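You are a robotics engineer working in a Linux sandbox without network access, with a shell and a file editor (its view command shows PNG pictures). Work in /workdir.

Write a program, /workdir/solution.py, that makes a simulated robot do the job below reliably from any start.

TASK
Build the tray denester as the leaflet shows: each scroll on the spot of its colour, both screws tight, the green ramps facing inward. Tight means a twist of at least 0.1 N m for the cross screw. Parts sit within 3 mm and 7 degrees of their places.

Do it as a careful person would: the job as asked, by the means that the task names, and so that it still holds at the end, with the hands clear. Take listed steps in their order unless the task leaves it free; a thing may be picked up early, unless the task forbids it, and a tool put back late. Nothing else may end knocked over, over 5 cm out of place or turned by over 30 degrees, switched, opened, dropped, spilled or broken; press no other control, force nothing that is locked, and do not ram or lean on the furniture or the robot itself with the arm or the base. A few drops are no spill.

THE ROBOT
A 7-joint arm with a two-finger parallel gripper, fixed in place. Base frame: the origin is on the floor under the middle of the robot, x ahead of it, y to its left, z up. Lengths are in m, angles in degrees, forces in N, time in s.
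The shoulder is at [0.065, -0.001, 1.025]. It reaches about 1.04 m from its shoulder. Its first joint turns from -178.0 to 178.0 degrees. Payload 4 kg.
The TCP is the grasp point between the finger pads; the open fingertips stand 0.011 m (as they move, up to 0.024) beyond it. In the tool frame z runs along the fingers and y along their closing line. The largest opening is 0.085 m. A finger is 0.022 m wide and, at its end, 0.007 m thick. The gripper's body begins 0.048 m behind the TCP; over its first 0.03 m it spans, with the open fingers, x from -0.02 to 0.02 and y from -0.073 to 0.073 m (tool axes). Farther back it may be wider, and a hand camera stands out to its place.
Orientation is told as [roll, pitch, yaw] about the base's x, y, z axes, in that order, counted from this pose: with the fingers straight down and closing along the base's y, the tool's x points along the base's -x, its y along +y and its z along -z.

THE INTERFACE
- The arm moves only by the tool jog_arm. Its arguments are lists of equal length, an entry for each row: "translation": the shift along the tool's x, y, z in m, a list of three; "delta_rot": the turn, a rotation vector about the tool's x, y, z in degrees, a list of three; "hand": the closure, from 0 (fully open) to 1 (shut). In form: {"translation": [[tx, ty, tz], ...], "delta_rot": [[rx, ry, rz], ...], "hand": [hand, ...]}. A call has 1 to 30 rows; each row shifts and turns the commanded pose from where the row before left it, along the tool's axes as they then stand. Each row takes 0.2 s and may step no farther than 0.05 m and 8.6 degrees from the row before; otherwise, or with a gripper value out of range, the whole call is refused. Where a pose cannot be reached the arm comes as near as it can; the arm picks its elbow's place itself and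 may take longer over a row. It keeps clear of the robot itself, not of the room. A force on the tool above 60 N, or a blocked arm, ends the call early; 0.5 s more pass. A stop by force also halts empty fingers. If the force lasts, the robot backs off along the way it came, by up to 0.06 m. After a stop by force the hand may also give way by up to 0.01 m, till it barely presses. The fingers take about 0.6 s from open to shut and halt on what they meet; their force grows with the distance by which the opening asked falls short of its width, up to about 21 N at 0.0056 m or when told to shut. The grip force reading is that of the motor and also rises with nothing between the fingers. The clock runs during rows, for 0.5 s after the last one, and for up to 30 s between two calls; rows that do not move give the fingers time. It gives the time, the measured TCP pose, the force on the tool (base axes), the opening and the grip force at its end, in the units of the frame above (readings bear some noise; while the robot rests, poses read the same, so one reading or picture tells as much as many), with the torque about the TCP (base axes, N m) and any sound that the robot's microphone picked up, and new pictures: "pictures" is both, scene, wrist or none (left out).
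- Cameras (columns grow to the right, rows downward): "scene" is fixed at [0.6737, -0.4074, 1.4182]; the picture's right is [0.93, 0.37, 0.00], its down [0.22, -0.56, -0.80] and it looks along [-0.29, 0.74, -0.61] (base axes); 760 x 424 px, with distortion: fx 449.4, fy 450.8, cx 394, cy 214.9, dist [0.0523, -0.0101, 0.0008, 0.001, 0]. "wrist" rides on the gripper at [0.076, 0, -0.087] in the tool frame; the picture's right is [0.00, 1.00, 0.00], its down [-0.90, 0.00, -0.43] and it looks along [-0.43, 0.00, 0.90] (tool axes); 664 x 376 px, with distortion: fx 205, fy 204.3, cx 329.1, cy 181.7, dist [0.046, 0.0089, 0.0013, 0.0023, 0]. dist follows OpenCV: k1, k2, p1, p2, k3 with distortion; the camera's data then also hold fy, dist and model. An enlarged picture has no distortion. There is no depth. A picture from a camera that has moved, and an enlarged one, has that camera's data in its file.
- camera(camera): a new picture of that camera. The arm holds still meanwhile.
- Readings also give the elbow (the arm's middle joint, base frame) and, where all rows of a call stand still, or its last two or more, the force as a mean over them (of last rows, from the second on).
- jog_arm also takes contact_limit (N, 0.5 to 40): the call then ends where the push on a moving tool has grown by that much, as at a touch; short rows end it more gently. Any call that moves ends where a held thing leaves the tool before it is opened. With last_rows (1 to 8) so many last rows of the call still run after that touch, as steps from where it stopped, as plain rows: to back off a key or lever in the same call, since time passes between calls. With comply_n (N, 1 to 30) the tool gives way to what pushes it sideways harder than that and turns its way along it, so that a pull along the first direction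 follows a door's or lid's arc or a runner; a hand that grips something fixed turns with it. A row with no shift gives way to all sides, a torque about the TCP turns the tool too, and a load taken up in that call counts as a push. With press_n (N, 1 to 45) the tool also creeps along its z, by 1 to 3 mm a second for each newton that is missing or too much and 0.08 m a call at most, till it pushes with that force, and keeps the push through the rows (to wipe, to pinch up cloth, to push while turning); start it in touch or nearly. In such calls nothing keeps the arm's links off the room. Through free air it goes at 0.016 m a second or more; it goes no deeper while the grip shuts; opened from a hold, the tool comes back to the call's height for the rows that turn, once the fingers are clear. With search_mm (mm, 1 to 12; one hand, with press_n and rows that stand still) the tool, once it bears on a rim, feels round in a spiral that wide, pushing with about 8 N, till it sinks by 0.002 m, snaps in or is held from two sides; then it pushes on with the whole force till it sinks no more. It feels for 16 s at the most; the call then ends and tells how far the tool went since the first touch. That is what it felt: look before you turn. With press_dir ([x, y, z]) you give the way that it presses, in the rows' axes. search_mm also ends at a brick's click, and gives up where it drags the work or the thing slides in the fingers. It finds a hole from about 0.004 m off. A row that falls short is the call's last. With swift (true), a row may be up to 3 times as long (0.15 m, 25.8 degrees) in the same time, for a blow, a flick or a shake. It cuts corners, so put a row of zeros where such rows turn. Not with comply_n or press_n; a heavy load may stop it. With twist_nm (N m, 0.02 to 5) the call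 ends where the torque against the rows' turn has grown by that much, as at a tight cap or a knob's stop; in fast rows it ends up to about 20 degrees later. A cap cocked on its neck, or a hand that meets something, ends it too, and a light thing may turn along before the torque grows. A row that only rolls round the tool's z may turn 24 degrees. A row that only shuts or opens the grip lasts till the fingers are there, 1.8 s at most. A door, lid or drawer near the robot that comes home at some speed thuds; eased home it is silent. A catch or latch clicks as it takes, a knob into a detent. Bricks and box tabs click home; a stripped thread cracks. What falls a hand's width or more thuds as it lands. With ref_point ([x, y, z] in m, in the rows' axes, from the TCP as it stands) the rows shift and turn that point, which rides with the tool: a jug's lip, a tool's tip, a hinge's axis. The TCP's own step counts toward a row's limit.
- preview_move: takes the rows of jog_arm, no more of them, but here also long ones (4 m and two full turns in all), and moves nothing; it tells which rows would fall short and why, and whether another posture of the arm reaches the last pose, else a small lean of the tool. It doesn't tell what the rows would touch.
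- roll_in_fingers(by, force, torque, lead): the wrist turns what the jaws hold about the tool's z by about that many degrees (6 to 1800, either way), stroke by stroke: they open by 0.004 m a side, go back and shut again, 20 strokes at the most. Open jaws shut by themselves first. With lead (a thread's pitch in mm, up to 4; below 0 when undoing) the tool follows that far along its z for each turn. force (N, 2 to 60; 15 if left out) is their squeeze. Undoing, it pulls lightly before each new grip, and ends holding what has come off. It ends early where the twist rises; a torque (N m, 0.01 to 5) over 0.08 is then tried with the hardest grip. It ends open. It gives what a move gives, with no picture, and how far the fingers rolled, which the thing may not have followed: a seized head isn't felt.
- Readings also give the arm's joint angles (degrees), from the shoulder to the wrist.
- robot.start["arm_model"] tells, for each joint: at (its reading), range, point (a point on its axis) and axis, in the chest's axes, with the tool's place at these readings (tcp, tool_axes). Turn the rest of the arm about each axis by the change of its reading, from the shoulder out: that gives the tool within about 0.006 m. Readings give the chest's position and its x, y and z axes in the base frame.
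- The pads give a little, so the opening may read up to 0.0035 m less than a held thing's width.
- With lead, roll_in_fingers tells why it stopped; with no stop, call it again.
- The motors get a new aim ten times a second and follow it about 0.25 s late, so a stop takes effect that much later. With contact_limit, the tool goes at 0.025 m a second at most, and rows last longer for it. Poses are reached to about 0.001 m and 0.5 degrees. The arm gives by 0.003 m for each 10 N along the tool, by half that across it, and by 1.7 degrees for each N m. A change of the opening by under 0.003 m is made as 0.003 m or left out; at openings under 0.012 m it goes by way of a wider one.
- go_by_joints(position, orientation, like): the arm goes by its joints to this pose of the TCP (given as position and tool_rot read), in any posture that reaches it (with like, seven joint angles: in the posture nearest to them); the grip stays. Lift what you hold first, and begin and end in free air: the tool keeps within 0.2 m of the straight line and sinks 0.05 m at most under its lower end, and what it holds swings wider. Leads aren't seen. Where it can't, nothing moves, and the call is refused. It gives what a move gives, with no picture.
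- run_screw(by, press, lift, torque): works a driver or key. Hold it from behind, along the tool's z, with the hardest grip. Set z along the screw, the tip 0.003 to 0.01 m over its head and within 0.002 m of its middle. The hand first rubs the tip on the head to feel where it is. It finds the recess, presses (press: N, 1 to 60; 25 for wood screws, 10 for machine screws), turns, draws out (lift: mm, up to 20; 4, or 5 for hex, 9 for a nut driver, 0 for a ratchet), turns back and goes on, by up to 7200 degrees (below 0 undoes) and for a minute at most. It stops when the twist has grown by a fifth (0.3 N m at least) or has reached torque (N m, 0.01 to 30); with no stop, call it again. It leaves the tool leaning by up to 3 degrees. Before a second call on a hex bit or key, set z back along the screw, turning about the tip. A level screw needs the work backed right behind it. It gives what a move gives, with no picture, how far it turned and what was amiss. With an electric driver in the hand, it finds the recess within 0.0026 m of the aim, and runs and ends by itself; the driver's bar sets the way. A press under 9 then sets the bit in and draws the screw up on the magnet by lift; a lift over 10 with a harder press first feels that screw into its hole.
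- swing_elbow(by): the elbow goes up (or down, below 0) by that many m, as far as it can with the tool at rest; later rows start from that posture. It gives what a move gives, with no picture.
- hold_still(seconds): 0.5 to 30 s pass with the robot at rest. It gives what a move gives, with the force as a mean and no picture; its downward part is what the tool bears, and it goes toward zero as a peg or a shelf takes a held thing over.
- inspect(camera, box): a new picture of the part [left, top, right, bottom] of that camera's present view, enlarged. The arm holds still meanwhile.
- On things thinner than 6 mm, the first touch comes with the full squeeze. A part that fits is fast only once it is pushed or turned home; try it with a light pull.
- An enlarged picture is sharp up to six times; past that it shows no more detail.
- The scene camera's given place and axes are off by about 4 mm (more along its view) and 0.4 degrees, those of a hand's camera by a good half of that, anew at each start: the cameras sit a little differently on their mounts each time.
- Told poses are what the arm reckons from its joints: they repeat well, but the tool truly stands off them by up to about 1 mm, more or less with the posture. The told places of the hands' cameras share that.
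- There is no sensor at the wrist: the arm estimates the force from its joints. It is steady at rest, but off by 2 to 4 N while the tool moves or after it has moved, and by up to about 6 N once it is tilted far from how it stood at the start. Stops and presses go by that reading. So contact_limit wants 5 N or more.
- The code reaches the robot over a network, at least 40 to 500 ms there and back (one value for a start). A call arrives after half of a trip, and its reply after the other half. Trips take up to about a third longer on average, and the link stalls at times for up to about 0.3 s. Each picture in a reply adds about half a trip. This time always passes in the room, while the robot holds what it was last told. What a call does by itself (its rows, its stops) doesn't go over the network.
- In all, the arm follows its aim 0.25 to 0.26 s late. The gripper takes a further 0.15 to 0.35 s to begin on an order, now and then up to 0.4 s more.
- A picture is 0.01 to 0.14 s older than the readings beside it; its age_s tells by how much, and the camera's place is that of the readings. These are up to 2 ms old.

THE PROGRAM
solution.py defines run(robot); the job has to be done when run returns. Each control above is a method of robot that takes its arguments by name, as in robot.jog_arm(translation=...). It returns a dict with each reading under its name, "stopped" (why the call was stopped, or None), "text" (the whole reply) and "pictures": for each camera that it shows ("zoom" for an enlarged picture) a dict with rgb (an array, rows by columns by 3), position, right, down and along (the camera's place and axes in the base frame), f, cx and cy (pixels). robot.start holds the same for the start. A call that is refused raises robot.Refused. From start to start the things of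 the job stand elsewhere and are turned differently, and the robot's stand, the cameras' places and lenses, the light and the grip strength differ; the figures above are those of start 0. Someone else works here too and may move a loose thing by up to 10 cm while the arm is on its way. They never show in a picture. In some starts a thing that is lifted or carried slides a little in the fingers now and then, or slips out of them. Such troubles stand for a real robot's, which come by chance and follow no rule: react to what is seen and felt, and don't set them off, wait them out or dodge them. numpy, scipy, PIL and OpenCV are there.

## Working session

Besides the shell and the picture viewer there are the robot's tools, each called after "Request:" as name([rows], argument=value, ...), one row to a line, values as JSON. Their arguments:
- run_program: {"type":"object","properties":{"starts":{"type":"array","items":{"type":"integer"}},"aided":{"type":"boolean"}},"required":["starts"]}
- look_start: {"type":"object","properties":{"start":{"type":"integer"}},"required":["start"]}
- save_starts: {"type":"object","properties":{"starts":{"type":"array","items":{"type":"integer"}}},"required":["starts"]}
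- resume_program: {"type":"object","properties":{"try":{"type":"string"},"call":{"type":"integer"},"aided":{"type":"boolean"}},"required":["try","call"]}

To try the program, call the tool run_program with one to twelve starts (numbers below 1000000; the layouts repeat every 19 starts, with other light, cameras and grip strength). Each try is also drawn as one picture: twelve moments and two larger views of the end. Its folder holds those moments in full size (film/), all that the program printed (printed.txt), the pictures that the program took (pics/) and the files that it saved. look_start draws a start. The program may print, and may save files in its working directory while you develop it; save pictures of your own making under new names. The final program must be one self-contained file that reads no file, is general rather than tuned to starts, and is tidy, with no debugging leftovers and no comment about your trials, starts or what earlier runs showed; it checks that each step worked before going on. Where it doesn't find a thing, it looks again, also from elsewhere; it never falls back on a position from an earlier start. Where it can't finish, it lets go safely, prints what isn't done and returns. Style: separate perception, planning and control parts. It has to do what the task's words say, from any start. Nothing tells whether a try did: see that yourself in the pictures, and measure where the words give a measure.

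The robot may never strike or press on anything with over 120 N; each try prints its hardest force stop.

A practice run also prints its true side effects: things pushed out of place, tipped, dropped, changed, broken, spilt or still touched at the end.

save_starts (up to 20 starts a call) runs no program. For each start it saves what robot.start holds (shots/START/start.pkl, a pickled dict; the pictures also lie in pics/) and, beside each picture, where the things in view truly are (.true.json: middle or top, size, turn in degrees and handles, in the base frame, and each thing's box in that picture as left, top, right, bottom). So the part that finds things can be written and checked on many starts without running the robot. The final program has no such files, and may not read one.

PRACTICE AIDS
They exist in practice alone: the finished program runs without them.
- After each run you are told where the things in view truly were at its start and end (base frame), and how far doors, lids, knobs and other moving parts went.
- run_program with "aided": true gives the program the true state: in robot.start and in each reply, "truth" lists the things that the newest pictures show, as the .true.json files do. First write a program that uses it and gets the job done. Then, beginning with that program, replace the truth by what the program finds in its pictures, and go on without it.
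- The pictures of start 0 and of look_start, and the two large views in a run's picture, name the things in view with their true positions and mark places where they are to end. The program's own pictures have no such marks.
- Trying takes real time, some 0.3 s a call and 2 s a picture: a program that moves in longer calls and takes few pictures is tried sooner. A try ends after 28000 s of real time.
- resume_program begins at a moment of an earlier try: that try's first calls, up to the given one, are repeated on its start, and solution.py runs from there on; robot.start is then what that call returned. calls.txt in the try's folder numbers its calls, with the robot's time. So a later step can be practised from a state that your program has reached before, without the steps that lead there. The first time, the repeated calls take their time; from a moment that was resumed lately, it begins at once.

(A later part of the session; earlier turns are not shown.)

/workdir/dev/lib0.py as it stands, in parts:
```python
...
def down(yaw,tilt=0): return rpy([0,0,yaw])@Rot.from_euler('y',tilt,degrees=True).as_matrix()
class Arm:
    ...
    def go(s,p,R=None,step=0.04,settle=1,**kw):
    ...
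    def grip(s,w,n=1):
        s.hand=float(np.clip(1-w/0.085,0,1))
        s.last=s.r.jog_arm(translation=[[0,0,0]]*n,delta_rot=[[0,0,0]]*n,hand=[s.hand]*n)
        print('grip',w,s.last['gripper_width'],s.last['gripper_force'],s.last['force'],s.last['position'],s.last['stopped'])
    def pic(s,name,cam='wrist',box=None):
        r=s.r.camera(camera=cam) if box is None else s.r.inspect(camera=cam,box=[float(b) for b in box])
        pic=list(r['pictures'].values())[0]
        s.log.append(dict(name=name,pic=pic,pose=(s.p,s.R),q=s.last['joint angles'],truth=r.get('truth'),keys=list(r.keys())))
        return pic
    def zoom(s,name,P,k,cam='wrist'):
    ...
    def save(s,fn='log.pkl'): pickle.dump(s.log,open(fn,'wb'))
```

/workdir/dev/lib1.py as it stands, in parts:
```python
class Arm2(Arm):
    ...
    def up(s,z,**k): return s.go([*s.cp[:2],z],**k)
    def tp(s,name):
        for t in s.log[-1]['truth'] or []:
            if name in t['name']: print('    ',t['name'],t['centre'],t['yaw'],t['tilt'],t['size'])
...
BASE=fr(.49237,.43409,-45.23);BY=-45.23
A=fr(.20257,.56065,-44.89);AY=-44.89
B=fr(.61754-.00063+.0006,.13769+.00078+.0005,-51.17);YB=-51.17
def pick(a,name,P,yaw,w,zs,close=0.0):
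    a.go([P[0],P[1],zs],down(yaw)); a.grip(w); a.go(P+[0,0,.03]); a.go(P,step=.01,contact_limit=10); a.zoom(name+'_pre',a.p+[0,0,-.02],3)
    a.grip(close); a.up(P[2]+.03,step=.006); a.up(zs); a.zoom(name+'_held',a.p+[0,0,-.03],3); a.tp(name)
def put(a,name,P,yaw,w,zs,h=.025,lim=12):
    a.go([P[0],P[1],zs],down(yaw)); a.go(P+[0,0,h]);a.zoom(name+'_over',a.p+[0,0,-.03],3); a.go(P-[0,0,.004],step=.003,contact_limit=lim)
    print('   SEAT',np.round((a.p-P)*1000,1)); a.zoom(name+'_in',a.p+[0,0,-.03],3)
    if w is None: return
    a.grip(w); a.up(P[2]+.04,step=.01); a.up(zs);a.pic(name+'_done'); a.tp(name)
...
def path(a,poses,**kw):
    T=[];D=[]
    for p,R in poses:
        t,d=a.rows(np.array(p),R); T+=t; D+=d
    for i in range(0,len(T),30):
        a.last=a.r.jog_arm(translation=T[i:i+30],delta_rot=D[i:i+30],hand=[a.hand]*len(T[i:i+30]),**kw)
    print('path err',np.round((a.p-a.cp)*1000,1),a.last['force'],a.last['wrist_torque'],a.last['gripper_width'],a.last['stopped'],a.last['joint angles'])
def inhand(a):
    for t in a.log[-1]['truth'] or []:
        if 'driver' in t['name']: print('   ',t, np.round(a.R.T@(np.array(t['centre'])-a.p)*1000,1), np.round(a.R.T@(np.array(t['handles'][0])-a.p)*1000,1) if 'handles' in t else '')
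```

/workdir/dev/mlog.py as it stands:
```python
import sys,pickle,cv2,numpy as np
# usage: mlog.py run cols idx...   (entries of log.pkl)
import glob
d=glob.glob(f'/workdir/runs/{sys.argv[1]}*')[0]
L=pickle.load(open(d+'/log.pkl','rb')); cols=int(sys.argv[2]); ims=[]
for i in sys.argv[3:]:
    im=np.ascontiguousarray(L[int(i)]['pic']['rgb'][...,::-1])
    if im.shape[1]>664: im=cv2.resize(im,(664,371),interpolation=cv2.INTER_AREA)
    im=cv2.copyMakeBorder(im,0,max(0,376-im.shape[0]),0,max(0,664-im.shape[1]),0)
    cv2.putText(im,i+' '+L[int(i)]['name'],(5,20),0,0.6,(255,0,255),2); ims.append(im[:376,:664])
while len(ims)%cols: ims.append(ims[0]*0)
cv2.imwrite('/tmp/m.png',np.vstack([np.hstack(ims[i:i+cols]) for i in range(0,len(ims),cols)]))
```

Request:
resume_program(try="014_start0", call=223, aided=true)

```text
start 0: the program ran to its end; ended at 642 s after 20 calls; force stops 0; side effects: denester driver is still touched; picture: runs/015_start0/film.png
truly, at the start (base frame, m): blue scroll middle [0.107, 0.606, 0.784], turned -45.0 degrees; blue scroll middle [0.248, 0.467, 0.784], turned -45.0 degrees; yellow scroll middle [0.154, 0.56, 0.784], turned -45.0 degrees; yellow scroll middle [0.201, 0.513, 0.784], turned -45.0 degrees; guide rod middle [0.156, 0.656, 0.813], turned -45.0 degrees; guide rod middle [0.203, 0.61, 0.813], turned -45.0 degrees; guide rod middle [0.25, 0.563, 0.813], turned -45.0 degrees; guide rod middle [0.297, 0.517, 0.813], turned -45.0 degrees; bearing bar middle [0.547, 0.17, 0.772], turned -51.0 degrees; end guide middle [0.66, 0.141, 0.795], turned -51.0 degrees; bearing bar middle [0.634, 0.063, 0.772], turned -51.0 degrees; end guide middle [0.704, 0.087, 0.795], turned -51.0 degrees; top frame middle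 [0.32, 0.682, 0.757], turned -53.0 degrees; cross screw middle [0.581, 0.238, 0.771], turned -51.0 degrees; cross screw middle [0.616, 0.196, 0.771], turned -51.0 degrees; parts board middle [0.202, 0.561, 0.75], turned -45.0 degrees
truly, at the end (base frame, m): blue scroll middle [0.418, 0.417, 0.794], turned -45.0 degrees; blue scroll middle [0.565, 0.451, 0.794], turned -45.0 degrees; yellow scroll middle [0.475, 0.361, 0.794], turned -45.0 degrees; yellow scroll middle [0.509, 0.508, 0.794], turned -45.0 degrees; guide rod middle [0.156, 0.656, 0.813], turned -45.0 degrees; guide rod middle [0.203, 0.61, 0.813], turned -45.0 degrees; guide rod middle [0.25, 0.563, 0.813], turned -45.0 degrees; guide rod middle [0.297, 0.517, 0.813], turned -45.0 degrees; bearing bar middle [0.538, 0.48, 0.81], turned -45.0 degrees; end guide middle [0.66, 0.141, 0.795], turned -51.0 degrees; bearing bar middle [0.447, 0.389, 0.81], turned -44.0 degrees; end guide middle [0.704, 0.087, 0.795], turned -51.0 degrees; top frame middle [0.32, 0.682, 0.757], turned -53.0 degrees; cross screw middle [0.446, 0.39, 0.809], turned 78.0 degrees; cross screw middle [0.616, 0.196, 0.771], turned -51.0 degrees; cross screwdriver middle [0.446, 0.397, 0.918], turned 33.0 degrees
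n': [0.4439, 0.3877, 0.9867], 'tool_rot': [1.0, 1.0, -75.9], 'force': [0.7, 1.2, 0.8], 'wrist_torque': [-0.31, -0.13, 0.07], 'gripper_width': 0.032, 'gripper_force': 19.5, 'joint angles': [39.7, 34.3, -9.5, 70.5, 5.2, 74.3, 55.2], 'turned': 5.0}
     cross screw [0.446, 0.39, 0.809] 104.0 0 [0.011, 0.011, 0.02]
     cross screw [0.616, 0.196, 0.771] -51.0 0 [0.011, 0.011, 0.02]
     cross screwdriver [0.444, 0.395, 0.918] 79.0 88 [0.204, 0.034, 0.031]
go [0.4439 0.3877 0.9967] err [ 0.3 -0.4  0.2] rot [0. 0. 0.] F [1.1, 1.7, 0.0] T [-0.29, 0.02, -0.29] None [39.7, 33.9, -9.6, 69.1, 5.2, 76.0, 55.2] t 608.7
go [0.4462 0.3911 0.998 ] err [ 1.4 -0.3  0. ] rot [ 0.    0.28 -0.27] F [-0.3, 0.4, -0.7] T [-0.17, -0.26, -0.22] None [36.4, 36.5, -16.8, 65.5, 9.8, 79.5, 82.6] t 610.5
go [0.4462 0.3911 0.995 ] err [ 1.3 -0.1 -0.3] rot [-0.07  0.21 -0.37] F [-0.4, 1.1, 0.1] T [-0.26, -0.3, -0.06] None [36.5, 36.6, -16.7, 65.8, 9.9, 79.1, 82.4] t 611.5
0.5
{'stopped': 'the twist has grown', 'time': 624.0, 'position': [0.4452, 0.3872, 0.9867], 'tool_rot': [0.5, 1.4, -88.7], 'force': [0.4, 1.2, 1.6], 'wrist_torque': [-0.3, -0.09, -0.05], 'gripper_width': 0.032, 'gripper_force': 19.2, 'joint angles': [40.4, 34.3, -7.9, 70.3, 4.0, 74.4, 43.4], 'turned': 5.0}
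     cross screw [0.446, 0.39, 0.809] 92.0 0 [0.011, 0.011, 0.02]
     cross screw [0.616, 0.196, 0.771] -51.0 0 [0.011, 0.011, 0.02]
     cross screwdriver [0.446, 0.395, 0.918] 77.0 87 [0.204, 0.034, 0.031]
go [0.4452 0.3872 0.9967] err [-0.7 -0.1  0.5] rot [-0.1 -0.1  0.1] F [1.0, 1.5, -0.4] T [-0.36, 0.01, -0.24] None [40.4, 33.9, -7.9, 69.1, 4.0, 76.0, 43.5] t 625.7
go [0.4462 0.3911 0.998 ] err [-0.8  0.6 -0.7] rot [-0.28 -0.28  0.23] F [1.3, 2.0, -0.2] T [-0.33, 0.04, -0.08] None [36.3, 36.4, -18.0, 66.0, 11.2, 79.2, 81.9] t 627.7
go [0.4462 0.3911 0.995 ] err [-0.7  1.  -0.3] rot [-0.21 -0.35  0.13] F [1.3, 2.6, 0.8] T [-0.5, 0.04, -0.09] None [36.3, 36.5, -18.0, 66.4, 11.2, 78.7, 81.7] t 628.8
1.0
{'stopped': 'the grip bears no more twist', 'time': 641.0, 'position': [0.4419, 0.3908, 0.9862], 'tool_rot': [1.4, 1.0, -105.4], 'force': [1.3, 0.8, 0.1], 'wrist_torque': [-0.19, 0.1, -0.16], 'gripper_width': 0.032, 'gripper_force': 20.1, 'joint angles': [43.2, 34.0, -4.9, 70.6, 3.6, 74.0, 26.3], 'turned': 4.0}
     cross screw [0.446, 0.39, 0.809] 78.0 0 [0.011, 0.011, 0.02]
     cross screw [0.616, 0.196, 0.771] -51.0 0 [0.011, 0.011, 0.02]
     cross screwdriver [0.446, 0.397, 0.918] 33.0 88 [0.204, 0.034, 0.031]
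```

```bash
cd /workdir; cut -c1-330 runs/015_start0/printed.txt | grep -v "0.616\|^go"; python dev/mlog.py 015 2 0 1 2 3
```

```text
0.2
{'stopped': 'the twist has grown', 'time': 592.3, 'position': [0.4454, 0.389, 0.9867], 'tool_rot': [0.4, 0.5, -66.6], 'force': [-0.1, 2.4, 0.6], 'wrist_torque': [-0.33, -0.18, -0.12], 'gripper_width': 0.0317, 'gripper_force': 19.6, 'joint angles': [39.4, 35.3, -10.5, 68.7, 6.0, 76.0, 64.1], 'turned': 5.0}
     cross screw [0.446, 0.39, 0.809] 113.0 0 [0.011, 0.011, 0.02]
     cross screwdriver [0.443, 0.395, 0.918] 98.0 88 [0.204, 0.034, 0.031]
0.3
{'stopped': 'the twist has grown', 'time': 607.1, 'position': [0.4439, 0.3877, 0.9867], 'tool_rot': [1.0, 1.0, -75.9], 'force': [0.7, 1.2, 0.8], 'wrist_torque': [-0.31, -0.13, 0.07], 'gripper_width': 0.032, 'gripper_force': 19.5, 'joint angles': [39.7, 34.3, -9.5, 70.5, 5.2, 74.3, 55.2], 'turned': 5.0}
     cross screw [0.446, 0.39, 0.809] 104.0 0 [0.011, 0.011, 0.02]
     cross screwdriver [0.444, 0.395, 0.918] 79.0 88 [0.204, 0.034, 0.031]
0.5
{'stopped': 'the twist has grown', 'time': 624.0, 'position': [0.4452, 0.3872, 0.9867], 'tool_rot': [0.5, 1.4, -88.7], 'force': [0.4, 1.2, 1.6], 'wrist_torque': [-0.3, -0.09, -0.05], 'gripper_width': 0.032, 'gripper_force': 19.2, 'joint angles': [40.4, 34.3, -7.9, 70.3, 4.0, 74.4, 43.4], 'turned': 5.0}
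     cross screw [0.446, 0.39, 0.809] 92.0 0 [0.011, 0.011, 0.02]
     cross screwdriver [0.446, 0.395, 0.918] 77.0 87 [0.204, 0.034, 0.031]
1.0
{'stopped': 'the grip bears no more twist', 'time': 641.0, 'position': [0.4419, 0.3908, 0.9862], 'tool_rot': [1.4, 1.0, -105.4], 'force': [1.3, 0.8, 0.1], 'wrist_torque': [-0.19, 0.1, -0.16], 'gripper_width': 0.032, 'gripper_force': 20.1, 'joint angles': [43.2, 34.0, -4.9, 70.6, 3.6, 74.0, 26.3], 'turned': 4.0}
     cross screw [0.446, 0.39, 0.809] 78.0 0 [0.011, 0.011, 0.02]
     cross screwdriver [0.446, 0.397, 0.918] 33.0 88 [0.204, 0.034, 0.031]
```

View /tmp/m.png

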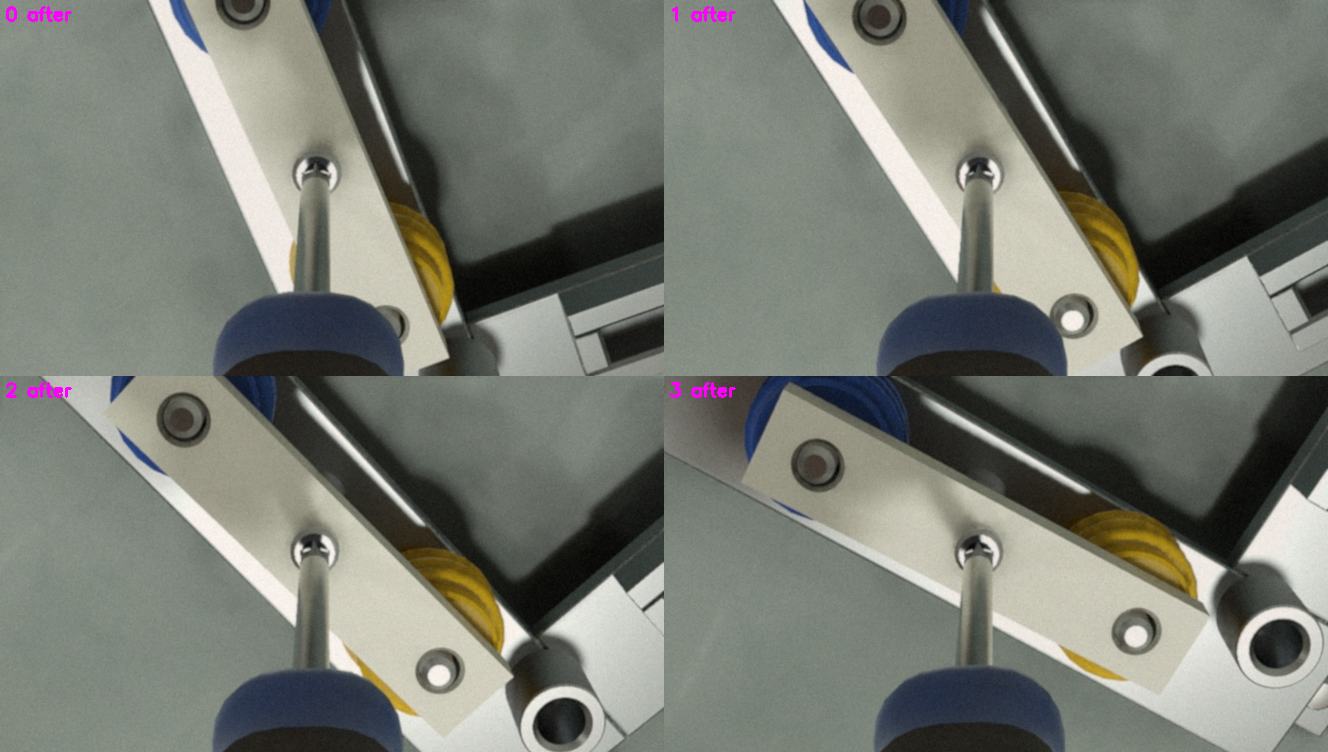

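```bash
cd /workdir; tail -n 1 runs/015_start0/calls.txt; cat dev/lib0.py dev/lib1.py > solution.py; cat >> solution.py <<'EOF'
def run(robot):
    a=Arm2(robot); a.hand=1
    a.up(a.cp[2]+.02,step=.005)
    g=np.array([0,0,.012])
    def pose(hand,drv,L=.148,du=0):
        E=BASE(68-3+du,0,.785); u=BASE(1000,0,0)-BASE(0,0,0)
        dv=-u*np.sin(np.radians(drv))+np.array([0,0,-1])*np.cos(np.radians(drv))
        R=down(BY,hand)
        return E-dv*L-R@g,R
    p,R=pose(0,0,du=-12)
    a.go([p[0],p[1],1.005],R); a.go(p,step=.02)
    for k in range(3):
        path(a,[pose(-54*t,30*t) for t in (np.arange(1,8)/7+k)/3]); a.zoom('mid',BASE(60,0,.87),2.5,'scene'); inhand(a)
    a.up(a.cp[2]+.07)
    C=np.array([.75,.273,.755]); d=np.array([np.cos(np.radians(100)),np.sin(np.radians(100)),0])
    G=C-d*.056
    R=Rot.from_rotvec(-d*np.radians(6)).as_matrix()@down(-80)
    P=G-R@np.array([0,0,.010])
    a.go([P[0],P[1],.92],R); a.pic('back'); inhand(a)
    a.up(.80); a.go(P-[0,0,.003],step=.004,contact_limit=6); a.zoom('down',C,3,'scene'); inhand(a)
    a.grip(.05); a.up(.80,step=.01); a.up(.9); a.pic('free'); inhand(a)
    # guide that needs no half turn
    P=B(95+8,35,.822)
    a.go([P[0],P[1],.92],down(YB)); a.grip(.06); a.zoom('guide',P,2)
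    a.go(P+[0,0,.03]); a.go(P,step=.01,contact_limit=10); a.grip(0); a.up(.85,step=.006); a.up(.93); a.zoom('held',a.p+[0,0,-.03],2); a.zoom('held',a.p+[0,0,-.03],6,'scene'); a.tp('guide')
    a.go([.55,.1,.95],down(YB+60));a.zoom('held',a.p+[0,0,-.03],6,'scene'); 
    a.go([.55,.1,.95],down(YB));a.zoom('held',a.p+[0,0,-.03],6,'scene'); 
    a.go(B(95+8,35,.95),down(YB)); a.go(B(150,35,.95)); a.zoom('hole',B(95,35,.76),4)
    a.save()
EOF
```

```text
243 641.4 s inspect
```

Request:
resume_program(try="015_start0", call=243, aided=true)

```text
start 0: the program ran to its end; ended at 696 s after 36 calls; force stops 0; side effects: denester guide is still touched; picture: runs/016_start0/film.png
truly, at the start (base frame, m): blue scroll middle [0.107, 0.606, 0.784], turned -45.0 degrees; blue scroll middle [0.248, 0.467, 0.784], turned -45.0 degrees; yellow scroll middle [0.154, 0.56, 0.784], turned -45.0 degrees; yellow scroll middle [0.201, 0.513, 0.784], turned -45.0 degrees; guide rod middle [0.156, 0.656, 0.813], turned -45.0 degrees; guide rod middle [0.203, 0.61, 0.813], turned -45.0 degrees; guide rod middle [0.25, 0.563, 0.813], turned -45.0 degrees; guide rod middle [0.297, 0.517, 0.813], turned -45.0 degrees; bearing bar middle [0.547, 0.17, 0.772], turned -51.0 degrees; end guide middle [0.66, 0.141, 0.795], turned -51.0 degrees; bearing bar middle [0.634, 0.063, 0.772], turned -51.0 degrees; end guide middle [0.704, 0.087, 0.795], turned -51.0 degrees; top frame middle [0.32, 0.682, 0.757], turned -53.0 degrees; cross screw middle [0.581, 0.238, 0.771], turned -51.0 degrees; cross screw middle [0.616, 0.196, 0.771], turned -51.0 degrees; parts board middle [0.202, 0.561, 0.75], turned -45.0 degrees
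truly, at the end (base frame, m): blue scroll middle [0.418, 0.417, 0.794], turned -45.0 degrees; blue scroll middle [0.565, 0.451, 0.794], turned -45.0 degrees; yellow scroll middle [0.475, 0.361, 0.794], turned -45.0 degrees; yellow scroll middle [0.509, 0.508, 0.794], turned -45.0 degrees; guide rod middle [0.156, 0.656, 0.813], turned -45.0 degrees; guide rod middle [0.203, 0.61, 0.813], turned -45.0 degrees; guide rod middle [0.25, 0.563, 0.813], turned -45.0 degrees; guide rod middle [0.297, 0.517, 0.813], turned -45.0 degrees; bearing bar middle [0.538, 0.48, 0.81], turned -45.0 degrees; end guide middle [0.66, 0.141, 0.795], turned -51.0 degrees; bearing bar middle [0.447, 0.389, 0.81], turned -44.0 degrees; end guide middle [0.733, 0.05, 0.923], turned -51.0 degrees; top frame middle [0.32, 0.682, 0.757], turned -53.0 degrees; cross screw middle [0.616, 0.196, 0.771], turned -51.0 degrees; parts board middle [0.617, 0.139, 0.758], turned -51.0 degrees; cross screwdriver middle [0.75, 0.271, 0.755], turned 99.0 degrees
None [14.7, 69.3, -11.0, 33.7, 11.6, 71.6, 78.7] t 669.4
go [0.759  0.2167 0.9   ] err [-0.3  0.   0.4] rot [ 0.1   0.02 -0.1 ] F [0.4, 0.6, 1.9] T [-0.16, -0.06, -0.06] None [15.6, 66.7, -11.1, 20.9, 11.0, 86.7, 80.3] t 671.0
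    {'name': 'cross screwdriver', 'centre': [0.75, 0.271, 0.755], 'size': [0.204, 0.034, 0.031], 'yaw': 99.0, 'tilt': 0, 'foot_top_z': [0.74, 0.771], 'handles': [[0.759, 0.215, 0.755]]} [ 54.5 -14.6 144.9] [ -2.2 -15.2 144.6]
go [0.7094 0.0807 0.92  ] err [-0.3  0.2  0.4] rot [-0.08 -0.06 -0.03] F [-0.7, 2.9, 1.3] T [-0.48, -0.2, -0.06] None [1.6, 55.5, -16.9, 42.4, 14.0, 83.4, 115.8] t 674.0
grip 0.06 0.0601 0.0 [-0.8, 2.8, 1.4] [0.7092, 0.0809, 0.9203] None
go [0.7094 0.0807 0.852 ] err [-0.5 -0.4  0.4] rot [-0.08 -0.06 -0.03] F [-0.2, 1.0, 1.3] T [-0.27, -0.27, -0.11] None [1.0, 58.2, -16.6, 49.6, 14.7, 73.8, 114.7] t 678.0
go [0.7094 0.0807 0.822 ] err [-0.7 -0.7  0.1] rot [-0.08 -0.06 -0.03] F [2.1, 0.9, 2.7] T [-0.23, 0.08, -0.04] None [0.9, 59.9, -16.4, 51.7, 15.2, 70.0, 114.3] t 680.0
grip 0 0.04 20.3 [2.1, 0.9, 2.3] [0.7088, 0.0801, 0.8225] None
go [0.7094 0.0807 0.85  ] err [ 0.2 -0.2  0.4] rot [-0.02 -0.14 -0.03] F [0.6, 0.3, 0.7] T [-0.11, 0.01, -0.21] None [0.9, 58.4, -16.7, 49.6, 14.8, 73.6, 114.6] t 683.8
go [0.7094 0.0807 0.93  ] err [-1.1  0.3  0.6] rot [0.   0.   0.07] F [0.6, 2.8, 0.9] T [-0.38, -0.14, -0.05] None [1.7, 55.2, -17.3, 41.2, 14.2, 85.0, 115.9] t 685.3
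     guide rod [0.156, 0.656, 0.813] -45.0 0 [0.012, 0.012, 0.141]
     guide rod [0.203, 0.61, 0.813] -45.0 0 [0.012, 0.012, 0.141]
     guide rod [0.25, 0.563, 0.813] -45.0 0 [0.012, 0.012, 0.141]
     guide rod [0.297, 0.517, 0.813] -45.0 0 [0.012, 0.012, 0.141]
     end guide [0.66, 0.141, 0.795] -51.0 0 [0.024, 0.04, 0.066]
     end guide [0.703, 0.087, 0.903] -51.0 0 [0.024, 0.04, 0.066]
go [0.55 0.1  0.95] err [-0.6  0.2  0.3] rot [-0.3  -0.05 -0.23] F [1.6, -0.3, -0.8] T [-0.13, -0.01, -0.13] None [-8.9, 34.9, -34.7, 82.8, 20.8, 68.8, 160.1] t 689.0
go [0.55 0.1  0.95] err [-0.1  0.2  0.4] rot [-0.22 -0.05 -0.13] F [0.7, 1.0, 1.0] T [-0.22, -0.12, 0.01] None [-0.9, 32.1, -20.4, 83.1, 11.8, 66.9, 107.5] t 692.0
go [0.7094 0.0807 0.95  ] err [-0.3  0.1  0.5] rot [-0.22 -0.05  0.07] F [0.1, 0.9, 1.0] T [-0.25, -0.16, -0.26] None [1.9, 55.0, -17.8, 38.0, 14.7, 88.3, 116.1] t 694.4
go [0.7388 0.0441 0.95  ] err [-0.3 -0.9  0.8] rot [-0.08 -0.06 -0.03] F [-0.2, 1.4, -0.2] T [-0.33, -0.13, -0.04] None [0.5, 61.4, -17.0, 23.8, 15.1, 95.6, 121.5] t 695.6
```

```bash
cd /workdir; cut -c1-330 runs/016_start0/printed.txt | head -24; python dev/mlog.py 016 2 2 4 6 7 8 9 10 11
```

```text
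go [0.4419 0.3907 1.0063] err [0.4 0.  0.4] rot [ 0.07 -0.12 -0.  ] F [-0.1, 1.4, -1.8] T [-0.3, -0.18, -0.11] None [43.1, 33.2, -5.0, 68.1, 3.5, 77.2, 26.6] t 643.5
go [0.5297 0.3965 1.005 ] err [ 0.4  0.5 -0.6] rot [-0.14 -0.14 -0.37] F [0.3, 1.6, 0.2] T [-0.3, -0.21, -0.07] None [34.1, 46.9, -17.3, 44.7, 12.7, 89.8, 88.3] t 646.1
go [0.5297 0.3965 0.945 ] err [ 0.7 -0.4 -0.1] rot [-0.14 -0.14 -0.47] F [1.3, 0.9, 0.9] T [-0.26, 0.08, -0.03] None [33.1, 48.0, -17.3, 53.6, 13.1, 80.0, 87.1] t 647.5
path err [ 0.2 -0.3  0.5] [-1.7, 2.8, 1.2] [0.0, 0.17, -0.19] 0.0317 None [41.8, 47.4, -9.4, 56.7, 25.6, 78.6, 80.6]
    {'name': 'cross screwdriver', 'centre': [0.545, 0.382, 0.875], 'size': [0.204, 0.034, 0.031], 'yaw': 132.0, 'tilt': 77, 'foot_top_z': [0.772, 0.979], 'handles': [[0.554, 0.372, 0.93]]} [33.7  0.6 60.2] [ 3.8  0.1 12.1]
path err [ 0.2 -0.5  0.5] [-1.5, 2.6, 0.7] [0.24, 0.2, -0.25] 0.0317 None [51.1, 50.2, -1.4, 60.3, 37.7, 78.0, 71.6]
    {'name': 'cross screwdriver', 'centre': [0.557, 0.369, 0.872], 'size': [0.204, 0.034, 0.031], 'yaw': 134.0, 'tilt': 67, 'foot_top_z': [0.772, 0.973], 'handles': [[0.573, 0.353, 0.924]]} [50.6  0.2 40.2] [ 1.8  0.4 11.4]
path err [ 0.2 -0.   1. ] [-1.4, 2.1, 0.8] [0.14, 0.2, -0.22] 0.0317 None [59.2, 56.7, 6.7, 62.6, 48.6, 79.3, 62.0]
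    {'name': 'cross screwdriver', 'centre': [0.568, 0.358, 0.868], 'size': [0.204, 0.034, 0.031], 'yaw': 134.0, 'tilt': 57, 'foot_top_z': [0.773, 0.963], 'handles': [[0.59, 0.335, 0.914]]} [56.1  0.  13.1] [ 0.2 -0.6 12.1]
go [0.5834 0.3423 0.9902] err [ 0.8 -1.2 -0.5] rot [-0.41 -0.16 -0.41] F [-0.5, 0.1, -0.6] T [0.03, 0.18, -0.02] None [58.9, 52.3, 6.5, 58.6, 48.3, 84.9, 68.4] t 657.4
go [0.7587 0.2177 0.92  ] err [ 0.  -1.3 -0.5] rot [ 0.   0.  -0.2] F [0.2, 0.8, 1.5] T [-0.29, 0.04, -0.05] None [16.1, 67.4, -11.0, 15.7, 11.2, 91.2, 80.8] t 660.0
    {'name': 'cross screwdriver', 'centre': [0.751, 0.272, 0.908], 'size': [0.204, 0.034, 0.031], 'yaw': 99.0, 'tilt': 5, 'foot_top_z': [0.888, 0.928], 'handles': [[0.76, 0.216, 0.909]]} [56.1  0.7 11.6] [-0.6  0.1 10.6]
go [0.7587 0.2177 0.8   ] err [-0.5 -2.  -0.3] rot [ 0.   0.  -0.2] F [-0.6, 1.7, -0.5] T [-0.42, -0.3, -0.12] None [14.7, 69.3, -10.9, 33.7, 11.6, 71.6, 78.6] t 662.1
go [0.7587 0.2177 0.7619] err [ 0.3 -1.   5.3] rot [ 0.1   0.02 -0.1 ] F [0.4, 1.7, 1.5] T [-0.17, -0.08, 0.07] stopped in row 10: the force on the tool changed by as much as was asked; the commanded pose now lies on the row's line, as far along as the tool got [14.7, 71.5, -10.8, 34.9, 11.7, 68.3, 78.4] t 665.3
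    {'name': 'cross screwdriver', 'centre': [0.751, 0.272, 0.755], 'size': [0.204, 0.034, 0.031], 'yaw': 99.0, 'tilt': 5, 'foot_top_z': [0.736, 0.775], 'handles': [[0.76, 0.217, 0.756]]} [55.8  0.3 12.4] [ 0.1 -0.1 11.2]
grip 0.05 0.05 0.1 [0.3, 2.3, 0.7] [0.7592, 0.2161, 0.7673] None
go [0.759  0.2167 0.8   ] err [-0.4 -0.6  0. ] rot [-0.  -0.  -0.1] F [-0.3, 0.4, 0.6] T [-0.13, -0.2, -0.09] None [14.7, 69.3, -11.0, 33.7, 11.6, 71.6, 78.7] t 669.4
go [0.759  0.2167 0.9   ] err [-0.3  0.   0.4] rot [ 0.1   0.02 -0.1 ] F [0.4, 0.6, 1.9] T [-0.16, -0.06, -0.06] None [15.6, 66.7, -11.1, 20.9, 11.0, 86.7, 80.3] t 671.0
    {'name': 'cross screwdriver', 'centre': [0.75, 0.271, 0.755], 'size': [0.204, 0.034, 0.031], 'yaw': 99.0, 'tilt': 0, 'foot_top_z': [0.74, 0.771], 'handles': [[0.759, 0.215, 0.755]]} [ 54.5 -14.6 144.9] [ -2.2 -15.2 144.6]
go [0.7094 0.0807 0.92  ] err [-0.3  0.2  0.4] rot [-0.08 -0.06 -0.03] F [-0.7, 2.9, 1.3] T [-0.48, -0.2, -0.06] None [1.6, 55.5, -16.9, 42.4, 14.0, 83.4, 115.8] t 674.0
grip 0.06 0.0601 0.0 [-0.8, 2.8, 1.4] [0.7092, 0.0809, 0.9203] None
go [0.7094 0.0807 0.852 ] err [-0.5 -0.4  0.4] rot [-0.08 -0.06 -0.03] F [-0.2, 1.0, 1.3] T [-0.27, -0.27, -0.11] None [1.0, 58.2, -16.6, 49.6, 14.7, 73.8, 114.7] t 678.0
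go [0.7094 0.0807 0.822 ] err [-0.7 -0.7  0.1] rot [-0.08 -0.06 -0.03] F [2.1, 0.9, 2.7] T [-0.23, 0.08, -0.04] None [0.9, 59.9, -16.4, 51.7, 15.2, 70.0, 114.3] t 680.0
grip 0 0.04 20.3 [2.1, 0.9, 2.3] [0.7088, 0.0801, 0.8225] None
```

View /tmp/m.png

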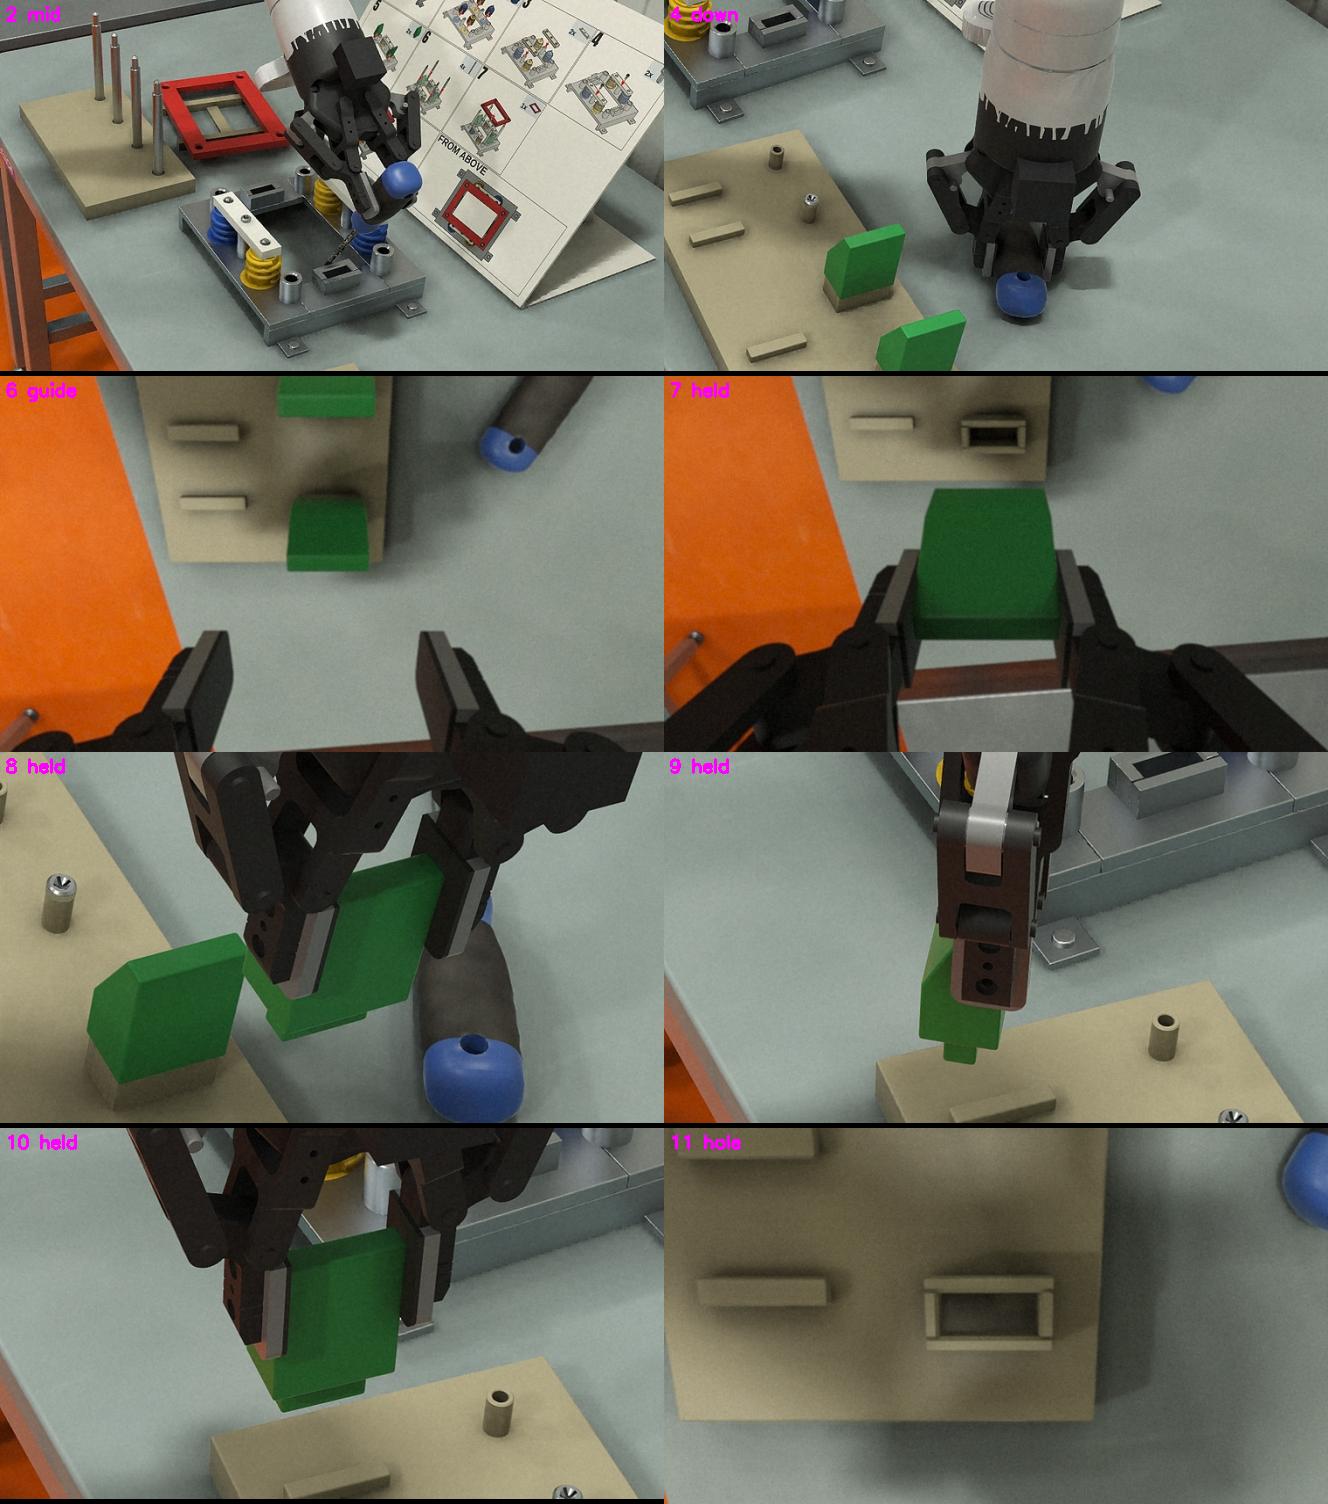

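```bash
cd /workdir; tail -n 1 runs/016_start0/calls.txt; python - <<'EOF'
import pickle,numpy as np,sys
sys.path.insert(0,'dev')
from meas import *
L=pickle.load(open('runs/003_start0/log.pkl','rb'))
print([(i,e['name']) for i,e in enumerate(L)])
EOF
ls /tmp/*.py; cat dev/lib0.py dev/lib1.py > solution.py; cat >> solution.py <<'EOF'
def run(robot):
    a=Arm2(robot); a.hand=1
    put(a,'guide1',BASE(88,0,.832),BY,.052,.93)
    pick(a,'guide',B(25+5,35,.818),YB,.056,.93)
    a.go([.55,.3,.93],down(BY-90))
    put(a,'guide2',BASE(-85,0,.828),BY-180,.052,.93)
    a.go(BASE(-150,0,.96),down(BY-90))
    for u,(x,y) in zip((99,33,-33,-99),((80.2,54.1),(80.2,-54.1),(-80.2,54.1),(-80.2,-54.1))):
        a.go(A(u,35,.96),down(AY))
        pick(a,'rod',A(u,35,.862),AY,.03,.96)
        put(a,'rod',BASE(x,y,.892),BY,.03,.97,h=.035)
    a.go(BASE(0,0,1.0)); a.zoom('top',BASE(0,0,.9),1.5); a.zoom('top',BASE(0,0,.85),4,'scene'); a.tp('guide')
    a.save()
EOF
```

```text
279 696.0 s inspect
[(0, 'base'), (1, 'base'), (2, 'base'), (3, 'base'), (4, 'base'), (5, 'base'), (6, 'base'), (7, 'base'), (8, 'base'), (9, 'base'), (10, 'base'), (11, 'base'), (12, 'base'), (13, 'base'), (14, 'base'), (15, 'base'), (16, 'base'), (17, 'base'), (18, 'base'), (19, 'base'), (20, 'base'), (21, 'base'), (22, 'base'), (23, 'base'), (24, 'A'), (25, 'A'), (26, 'A'), (27, 'A'), (28, 'A'), (29, 'A'), (30, 'A'), (31, 'A'), (32, 'A'), (33, 'F'), (34, 'F'), (35, 'F'), (36, 'F'), (37, 'B'), (38, 'B'), (39, 'B'), (40, 'B'), (41, 'B'), (42, 'B'), (43, 'B'), (44, 'B'), (45, 'B'), (46, 'B'), (47, 'B'), (48, 'B'), (49, 'B'), (50, 'B'), (51, 'B')]
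/tmp/b1.py
/tmp/b2.py
/tmp/b3.py
/tmp/b4.py
/tmp/c1.py
/tmp/mont.py
/tmp/tr.py
```

Request:
resume_program(try="016_start0", call=279, aided=true)

```text
start 0: the program ran to its end; ended at 863 s after 108 calls; force stops 0; side effects: none; picture: runs/017_start0/film.png
truly, at the start (base frame, m): blue scroll middle [0.107, 0.606, 0.784], turned -45.0 degrees; blue scroll middle [0.248, 0.467, 0.784], turned -45.0 degrees; yellow scroll middle [0.154, 0.56, 0.784], turned -45.0 degrees; yellow scroll middle [0.201, 0.513, 0.784], turned -45.0 degrees; guide rod middle [0.156, 0.656, 0.813], turned -45.0 degrees; guide rod middle [0.203, 0.61, 0.813], turned -45.0 degrees; guide rod middle [0.25, 0.563, 0.813], turned -45.0 degrees; guide rod middle [0.297, 0.517, 0.813], turned -45.0 degrees; bearing bar middle [0.547, 0.17, 0.772], turned -51.0 degrees; end guide middle [0.66, 0.141, 0.795], turned -51.0 degrees; bearing bar middle [0.634, 0.063, 0.772], turned -51.0 degrees; end guide middle [0.704, 0.087, 0.795], turned -51.0 degrees; top frame middle [0.32, 0.682, 0.757], turned -53.0 degrees; cross screw middle [0.581, 0.238, 0.771], turned -51.0 degrees; cross screw middle [0.616, 0.196, 0.771], turned -51.0 degrees; parts board middle [0.202, 0.561, 0.75], turned -45.0 degrees
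truly, at the end (base frame, m): blue scroll middle [0.418, 0.417, 0.794], turned -45.0 degrees; blue scroll middle [0.565, 0.451, 0.794], turned -45.0 degrees; yellow scroll middle [0.475, 0.361, 0.794], turned -45.0 degrees; yellow scroll middle [0.509, 0.508, 0.794], turned -45.0 degrees; guide rod middle [0.397, 0.453, 0.84], turned -45.0 degrees; guide rod middle [0.473, 0.53, 0.84], turned -45.0 degrees; guide rod middle [0.51, 0.34, 0.84], turned -45.0 degrees; guide rod middle [0.586, 0.417, 0.84], turned -45.0 degrees; bearing bar middle [0.538, 0.48, 0.81], turned -45.0 degrees; end guide middle [0.435, 0.491, 0.805], turned 135.0 degrees; bearing bar middle [0.447, 0.389, 0.81], turned -44.0 degrees; end guide middle [0.548, 0.378, 0.805], turned -45.0 degrees; top frame middle [0.32, 0.682, 0.757], turned -53.0 degrees; cross screw middle [0.446, 0.39, 0.809], turned 78.0 degrees; cross screw middle [0.616, 0.196, 0.771], turned -51.0 degrees; leaflet middle [0.642, 0.652, 0.873], turned -43.0 degrees
2.7] T [-0.37, -0.3, -0.02] None [76.2, 59.4, -16.1, 44.9, 14.2, 77.2, 47.1] t 840.8
grip 0.0 0.0119 20.8 [-0.5, 2.7, 2.5] [0.1572, 0.656, 0.863] None
go [0.1571 0.6553 0.892 ] err [0.5 0.9 1.3] rot [ 0.    0.   -0.21] F [1.8, 1.3, -0.2] T [-0.39, 0.01, -0.09] None [76.4, 58.2, -16.3, 41.7, 14.0, 81.4, 47.6] t 845.1
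go [0.1571 0.6553 0.96  ] err [0.3 0.9 0.9] rot [-0.07  0.07 -0.21] F [0.2, 1.6, 0.4] T [-0.32, -0.09, -0.03] None [77.5, 57.1, -16.3, 31.2, 13.7, 92.7, 49.0] t 846.4
     guide rod [0.157, 0.656, 0.911] -45.0 0 [0.012, 0.012, 0.141]
     guide rod [0.473, 0.53, 0.84] -45.0 0 [0.012, 0.012, 0.141]
     guide rod [0.51, 0.34, 0.84] -45.0 0 [0.012, 0.012, 0.141]
     guide rod [0.586, 0.417, 0.84] -45.0 0 [0.012, 0.012, 0.141]
go [0.3975 0.4529 0.97  ] err [-0.4  0.6  0.7] rot [0.07 0.07 0.23] F [-0.1, 1.3, 0.2] T [-0.24, -0.12, -0.07] None [43.7, 39.8, -19.2, 65.2, 12.3, 77.0, 73.5] t 849.4
go [0.3975 0.4529 0.927 ] err [0.  0.6 0.6] rot [-0.07 -0.07  0.13] F [-0.2, 1.3, -0.8] T [-0.24, -0.15, -0.1] None [43.6, 41.7, -18.8, 69.7, 13.2, 70.6, 72.6] t 850.7
go [0.3975 0.4529 0.888 ] err [-0.4  0.9  2. ] rot [-0.07  0.07  0.13] F [-0.1, 0.4, 4.6] T [-0.12, -0.09, -0.04] None [43.6, 43.8, -18.5, 73.1, 14.0, 65.3, 71.7] t 854.9
   SEAT [-0.4  0.9 -2. ]
grip 0.03 0.0299 0.0 [0.4, 0.1, 2.5] [0.3973, 0.4536, 0.8891] None
go [0.3975 0.4529 0.932 ] err [-0.4  0.6  0.8] rot [-0.07  0.07  0.13] F [2.0, 2.1, 0.3] T [-0.37, 0.18, -0.13] None [43.5, 41.4, -19.2, 69.3, 13.3, 71.4, 72.5] t 858.8
go [0.3975 0.4529 0.97  ] err [0.  0.6 1.7] rot [0.   0.   0.03] F [1.8, 0.9, 0.3] T [-0.16, 0.05, -0.17] None [43.5, 39.8, -19.7, 65.1, 12.7, 77.1, 73.1] t 859.8
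     guide rod [0.397, 0.453, 0.84] -45.0 0 [0.012, 0.012, 0.141]
     guide rod [0.473, 0.53, 0.84] -45.0 0 [0.012, 0.012, 0.141]
     guide rod [0.51, 0.34, 0.84] -45.0 0 [0.012, 0.012, 0.141]
     guide rod [0.586, 0.417, 0.84] -45.0 0 [0.012, 0.012, 0.141]
go [0.4924 0.4341 1.    ] err [0.3 0.3 0.2] rot [-0.07  0.21  0.13] F [-0.7, 2.0, 1.6] T [-0.45, -0.34, -0.13] None [38.1, 46.8, -18.9, 45.9, 13.6, 89.1, 83.3] t 861.8
     guide rod [0.397, 0.453, 0.84] -45.0 0 [0.012, 0.012, 0.141]
     guide rod [0.473, 0.53, 0.84] -45.0 0 [0.012, 0.012, 0.141]
     guide rod [0.51, 0.34, 0.84] -45.0 0 [0.012, 0.012, 0.141]
     guide rod [0.586, 0.417, 0.84] -45.0 0 [0.012, 0.012, 0.141]
     end guide [0.435, 0.491, 0.805] 135.0 0 [0.024, 0.04, 0.066]
     end guide [0.548, 0.378, 0.805] -45.0 0 [0.024, 0.04, 0.066]
```

```bash
cd /workdir; grep -B1 SEAT runs/017_start0/printed.txt | cut -c1-200; grep "^grip 0.0 " runs/017_start0/printed.txt; python - <<'EOF'
import pickle
L=pickle.load(open('runs/017_start0/log.pkl','rb'))
print([(i,e['name']) for i,e in enumerate(L)])
EOF
python dev/mlog.py 017 2 0 4 8 9 10 11 28 29
```

```text
go [0.5543 0.3716 0.828 ] err [0.2 0.9 4.4] rot [0.   0.14 0.03] F [-2.0, 1.1, 8.1] T [-0.55, -0.06, 0.15] None [29.3, 54.5, -17.2, 62.1, 15.3, 65.5, 88.9] t 703.8
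   SEAT [0.2 0.9 0.4]
--
go [0.4325 0.4944 0.824 ] err [-0.8  1.   4.2] rot [ 0.14  0.14 -0.07] F [-3.6, 0.1, 6.0] T [-0.3, -0.06, 0.01] None [61.6, 53.9, 19.4, 63.5, -17.4, 65.2, -87.7] t 735.4
   SEAT [-0.8  1.   0.2]
--
go [0.5873 0.4153 0.888 ] err [0.2 0.9 1.9] rot [-0.07  0.07  0.13] F [-0.3, 1.5, 5.7] T [-0.38, 0.02, 0.06] None [33.3, 60.3, -17.4, 37.9, 15.1, 83.4, 91.0] t 769.2
   SEAT [ 0.2  0.9 -2.1]
--
go [0.5104 0.3391 0.888 ] err [-0.1  0.9  1.8] rot [-0.07  0.07  0.13] F [1.1, 1.2, 3.3] T [-0.32, -0.07, 0.09] None [27.9, 43.5, -17.3, 73.4, 13.1, 65.0, 88.7] t 799.2
   SEAT [-0.1  0.9 -2.2]
--
go [0.4743 0.5291 0.888 ] err [-0.2  0.6  1.8] rot [0.   0.   0.13] F [-1.0, 1.5, 3.6] T [-0.46, -0.18, -0.07] None [47.2, 60.2, -16.7, 38.0, 14.6, 83.2, 77.4] t 827.2
   SEAT [-0.2  0.6 -2.2]
--
go [0.3975 0.4529 0.888 ] err [-0.4  0.9  2. ] rot [-0.07  0.07  0.13] F [-0.1, 0.4, 4.6] T [-0.12, -0.09, -0.04] None [43.6, 43.8, -18.5, 73.1, 14.0, 65.3, 71.7] t 854.9
   SEAT [-0.4  0.9 -2. ]
grip 0.0 0.04 20.9 [1.7, 1.5, 2.6] [0.6637, 0.1383, 0.8183] None
grip 0.0 0.0119 21.3 [-0.6, 1.5, 2.1] [0.297, 0.5162, 0.8629] None
grip 0.0 0.0119 20.8 [2.4, 1.4, 3.1] [0.2505, 0.5629, 0.8629] None
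grip 0.0 0.0119 21.0 [1.2, 1.6, 2.3] [0.2042, 0.6098, 0.8628] None
grip 0.0 0.0119 20.8 [-0.5, 2.7, 2.5] [0.1572, 0.656, 0.863] None
[(0, 'guide1_over'), (1, 'guide1_in'), (2, 'guide1_done'), (3, 'guide_pre'), (4, 'guide_held'), (5, 'guide2_over'), (6, 'guide2_in'), (7, 'guide2_done'), (8, 'rod_pre'), (9, 'rod_held'), (10, 'rod_over'), (11, 'rod_in'), (12, 'rod_done'), (13, 'rod_pre'), (14, 'rod_held'), (15, 'rod_over'), (16, 'rod_in'), (17, 'rod_done'), (18, 'rod_pre'), (19, 'rod_held'), (20, 'rod_over'), (21, 'rod_in'), (22, 'rod_done'), (23, 'rod_pre'), (24, 'rod_held'), (25, 'rod_over'), (26, 'rod_in'), (27, 'rod_done'), (28, 'top'), (29, 'top')]
```

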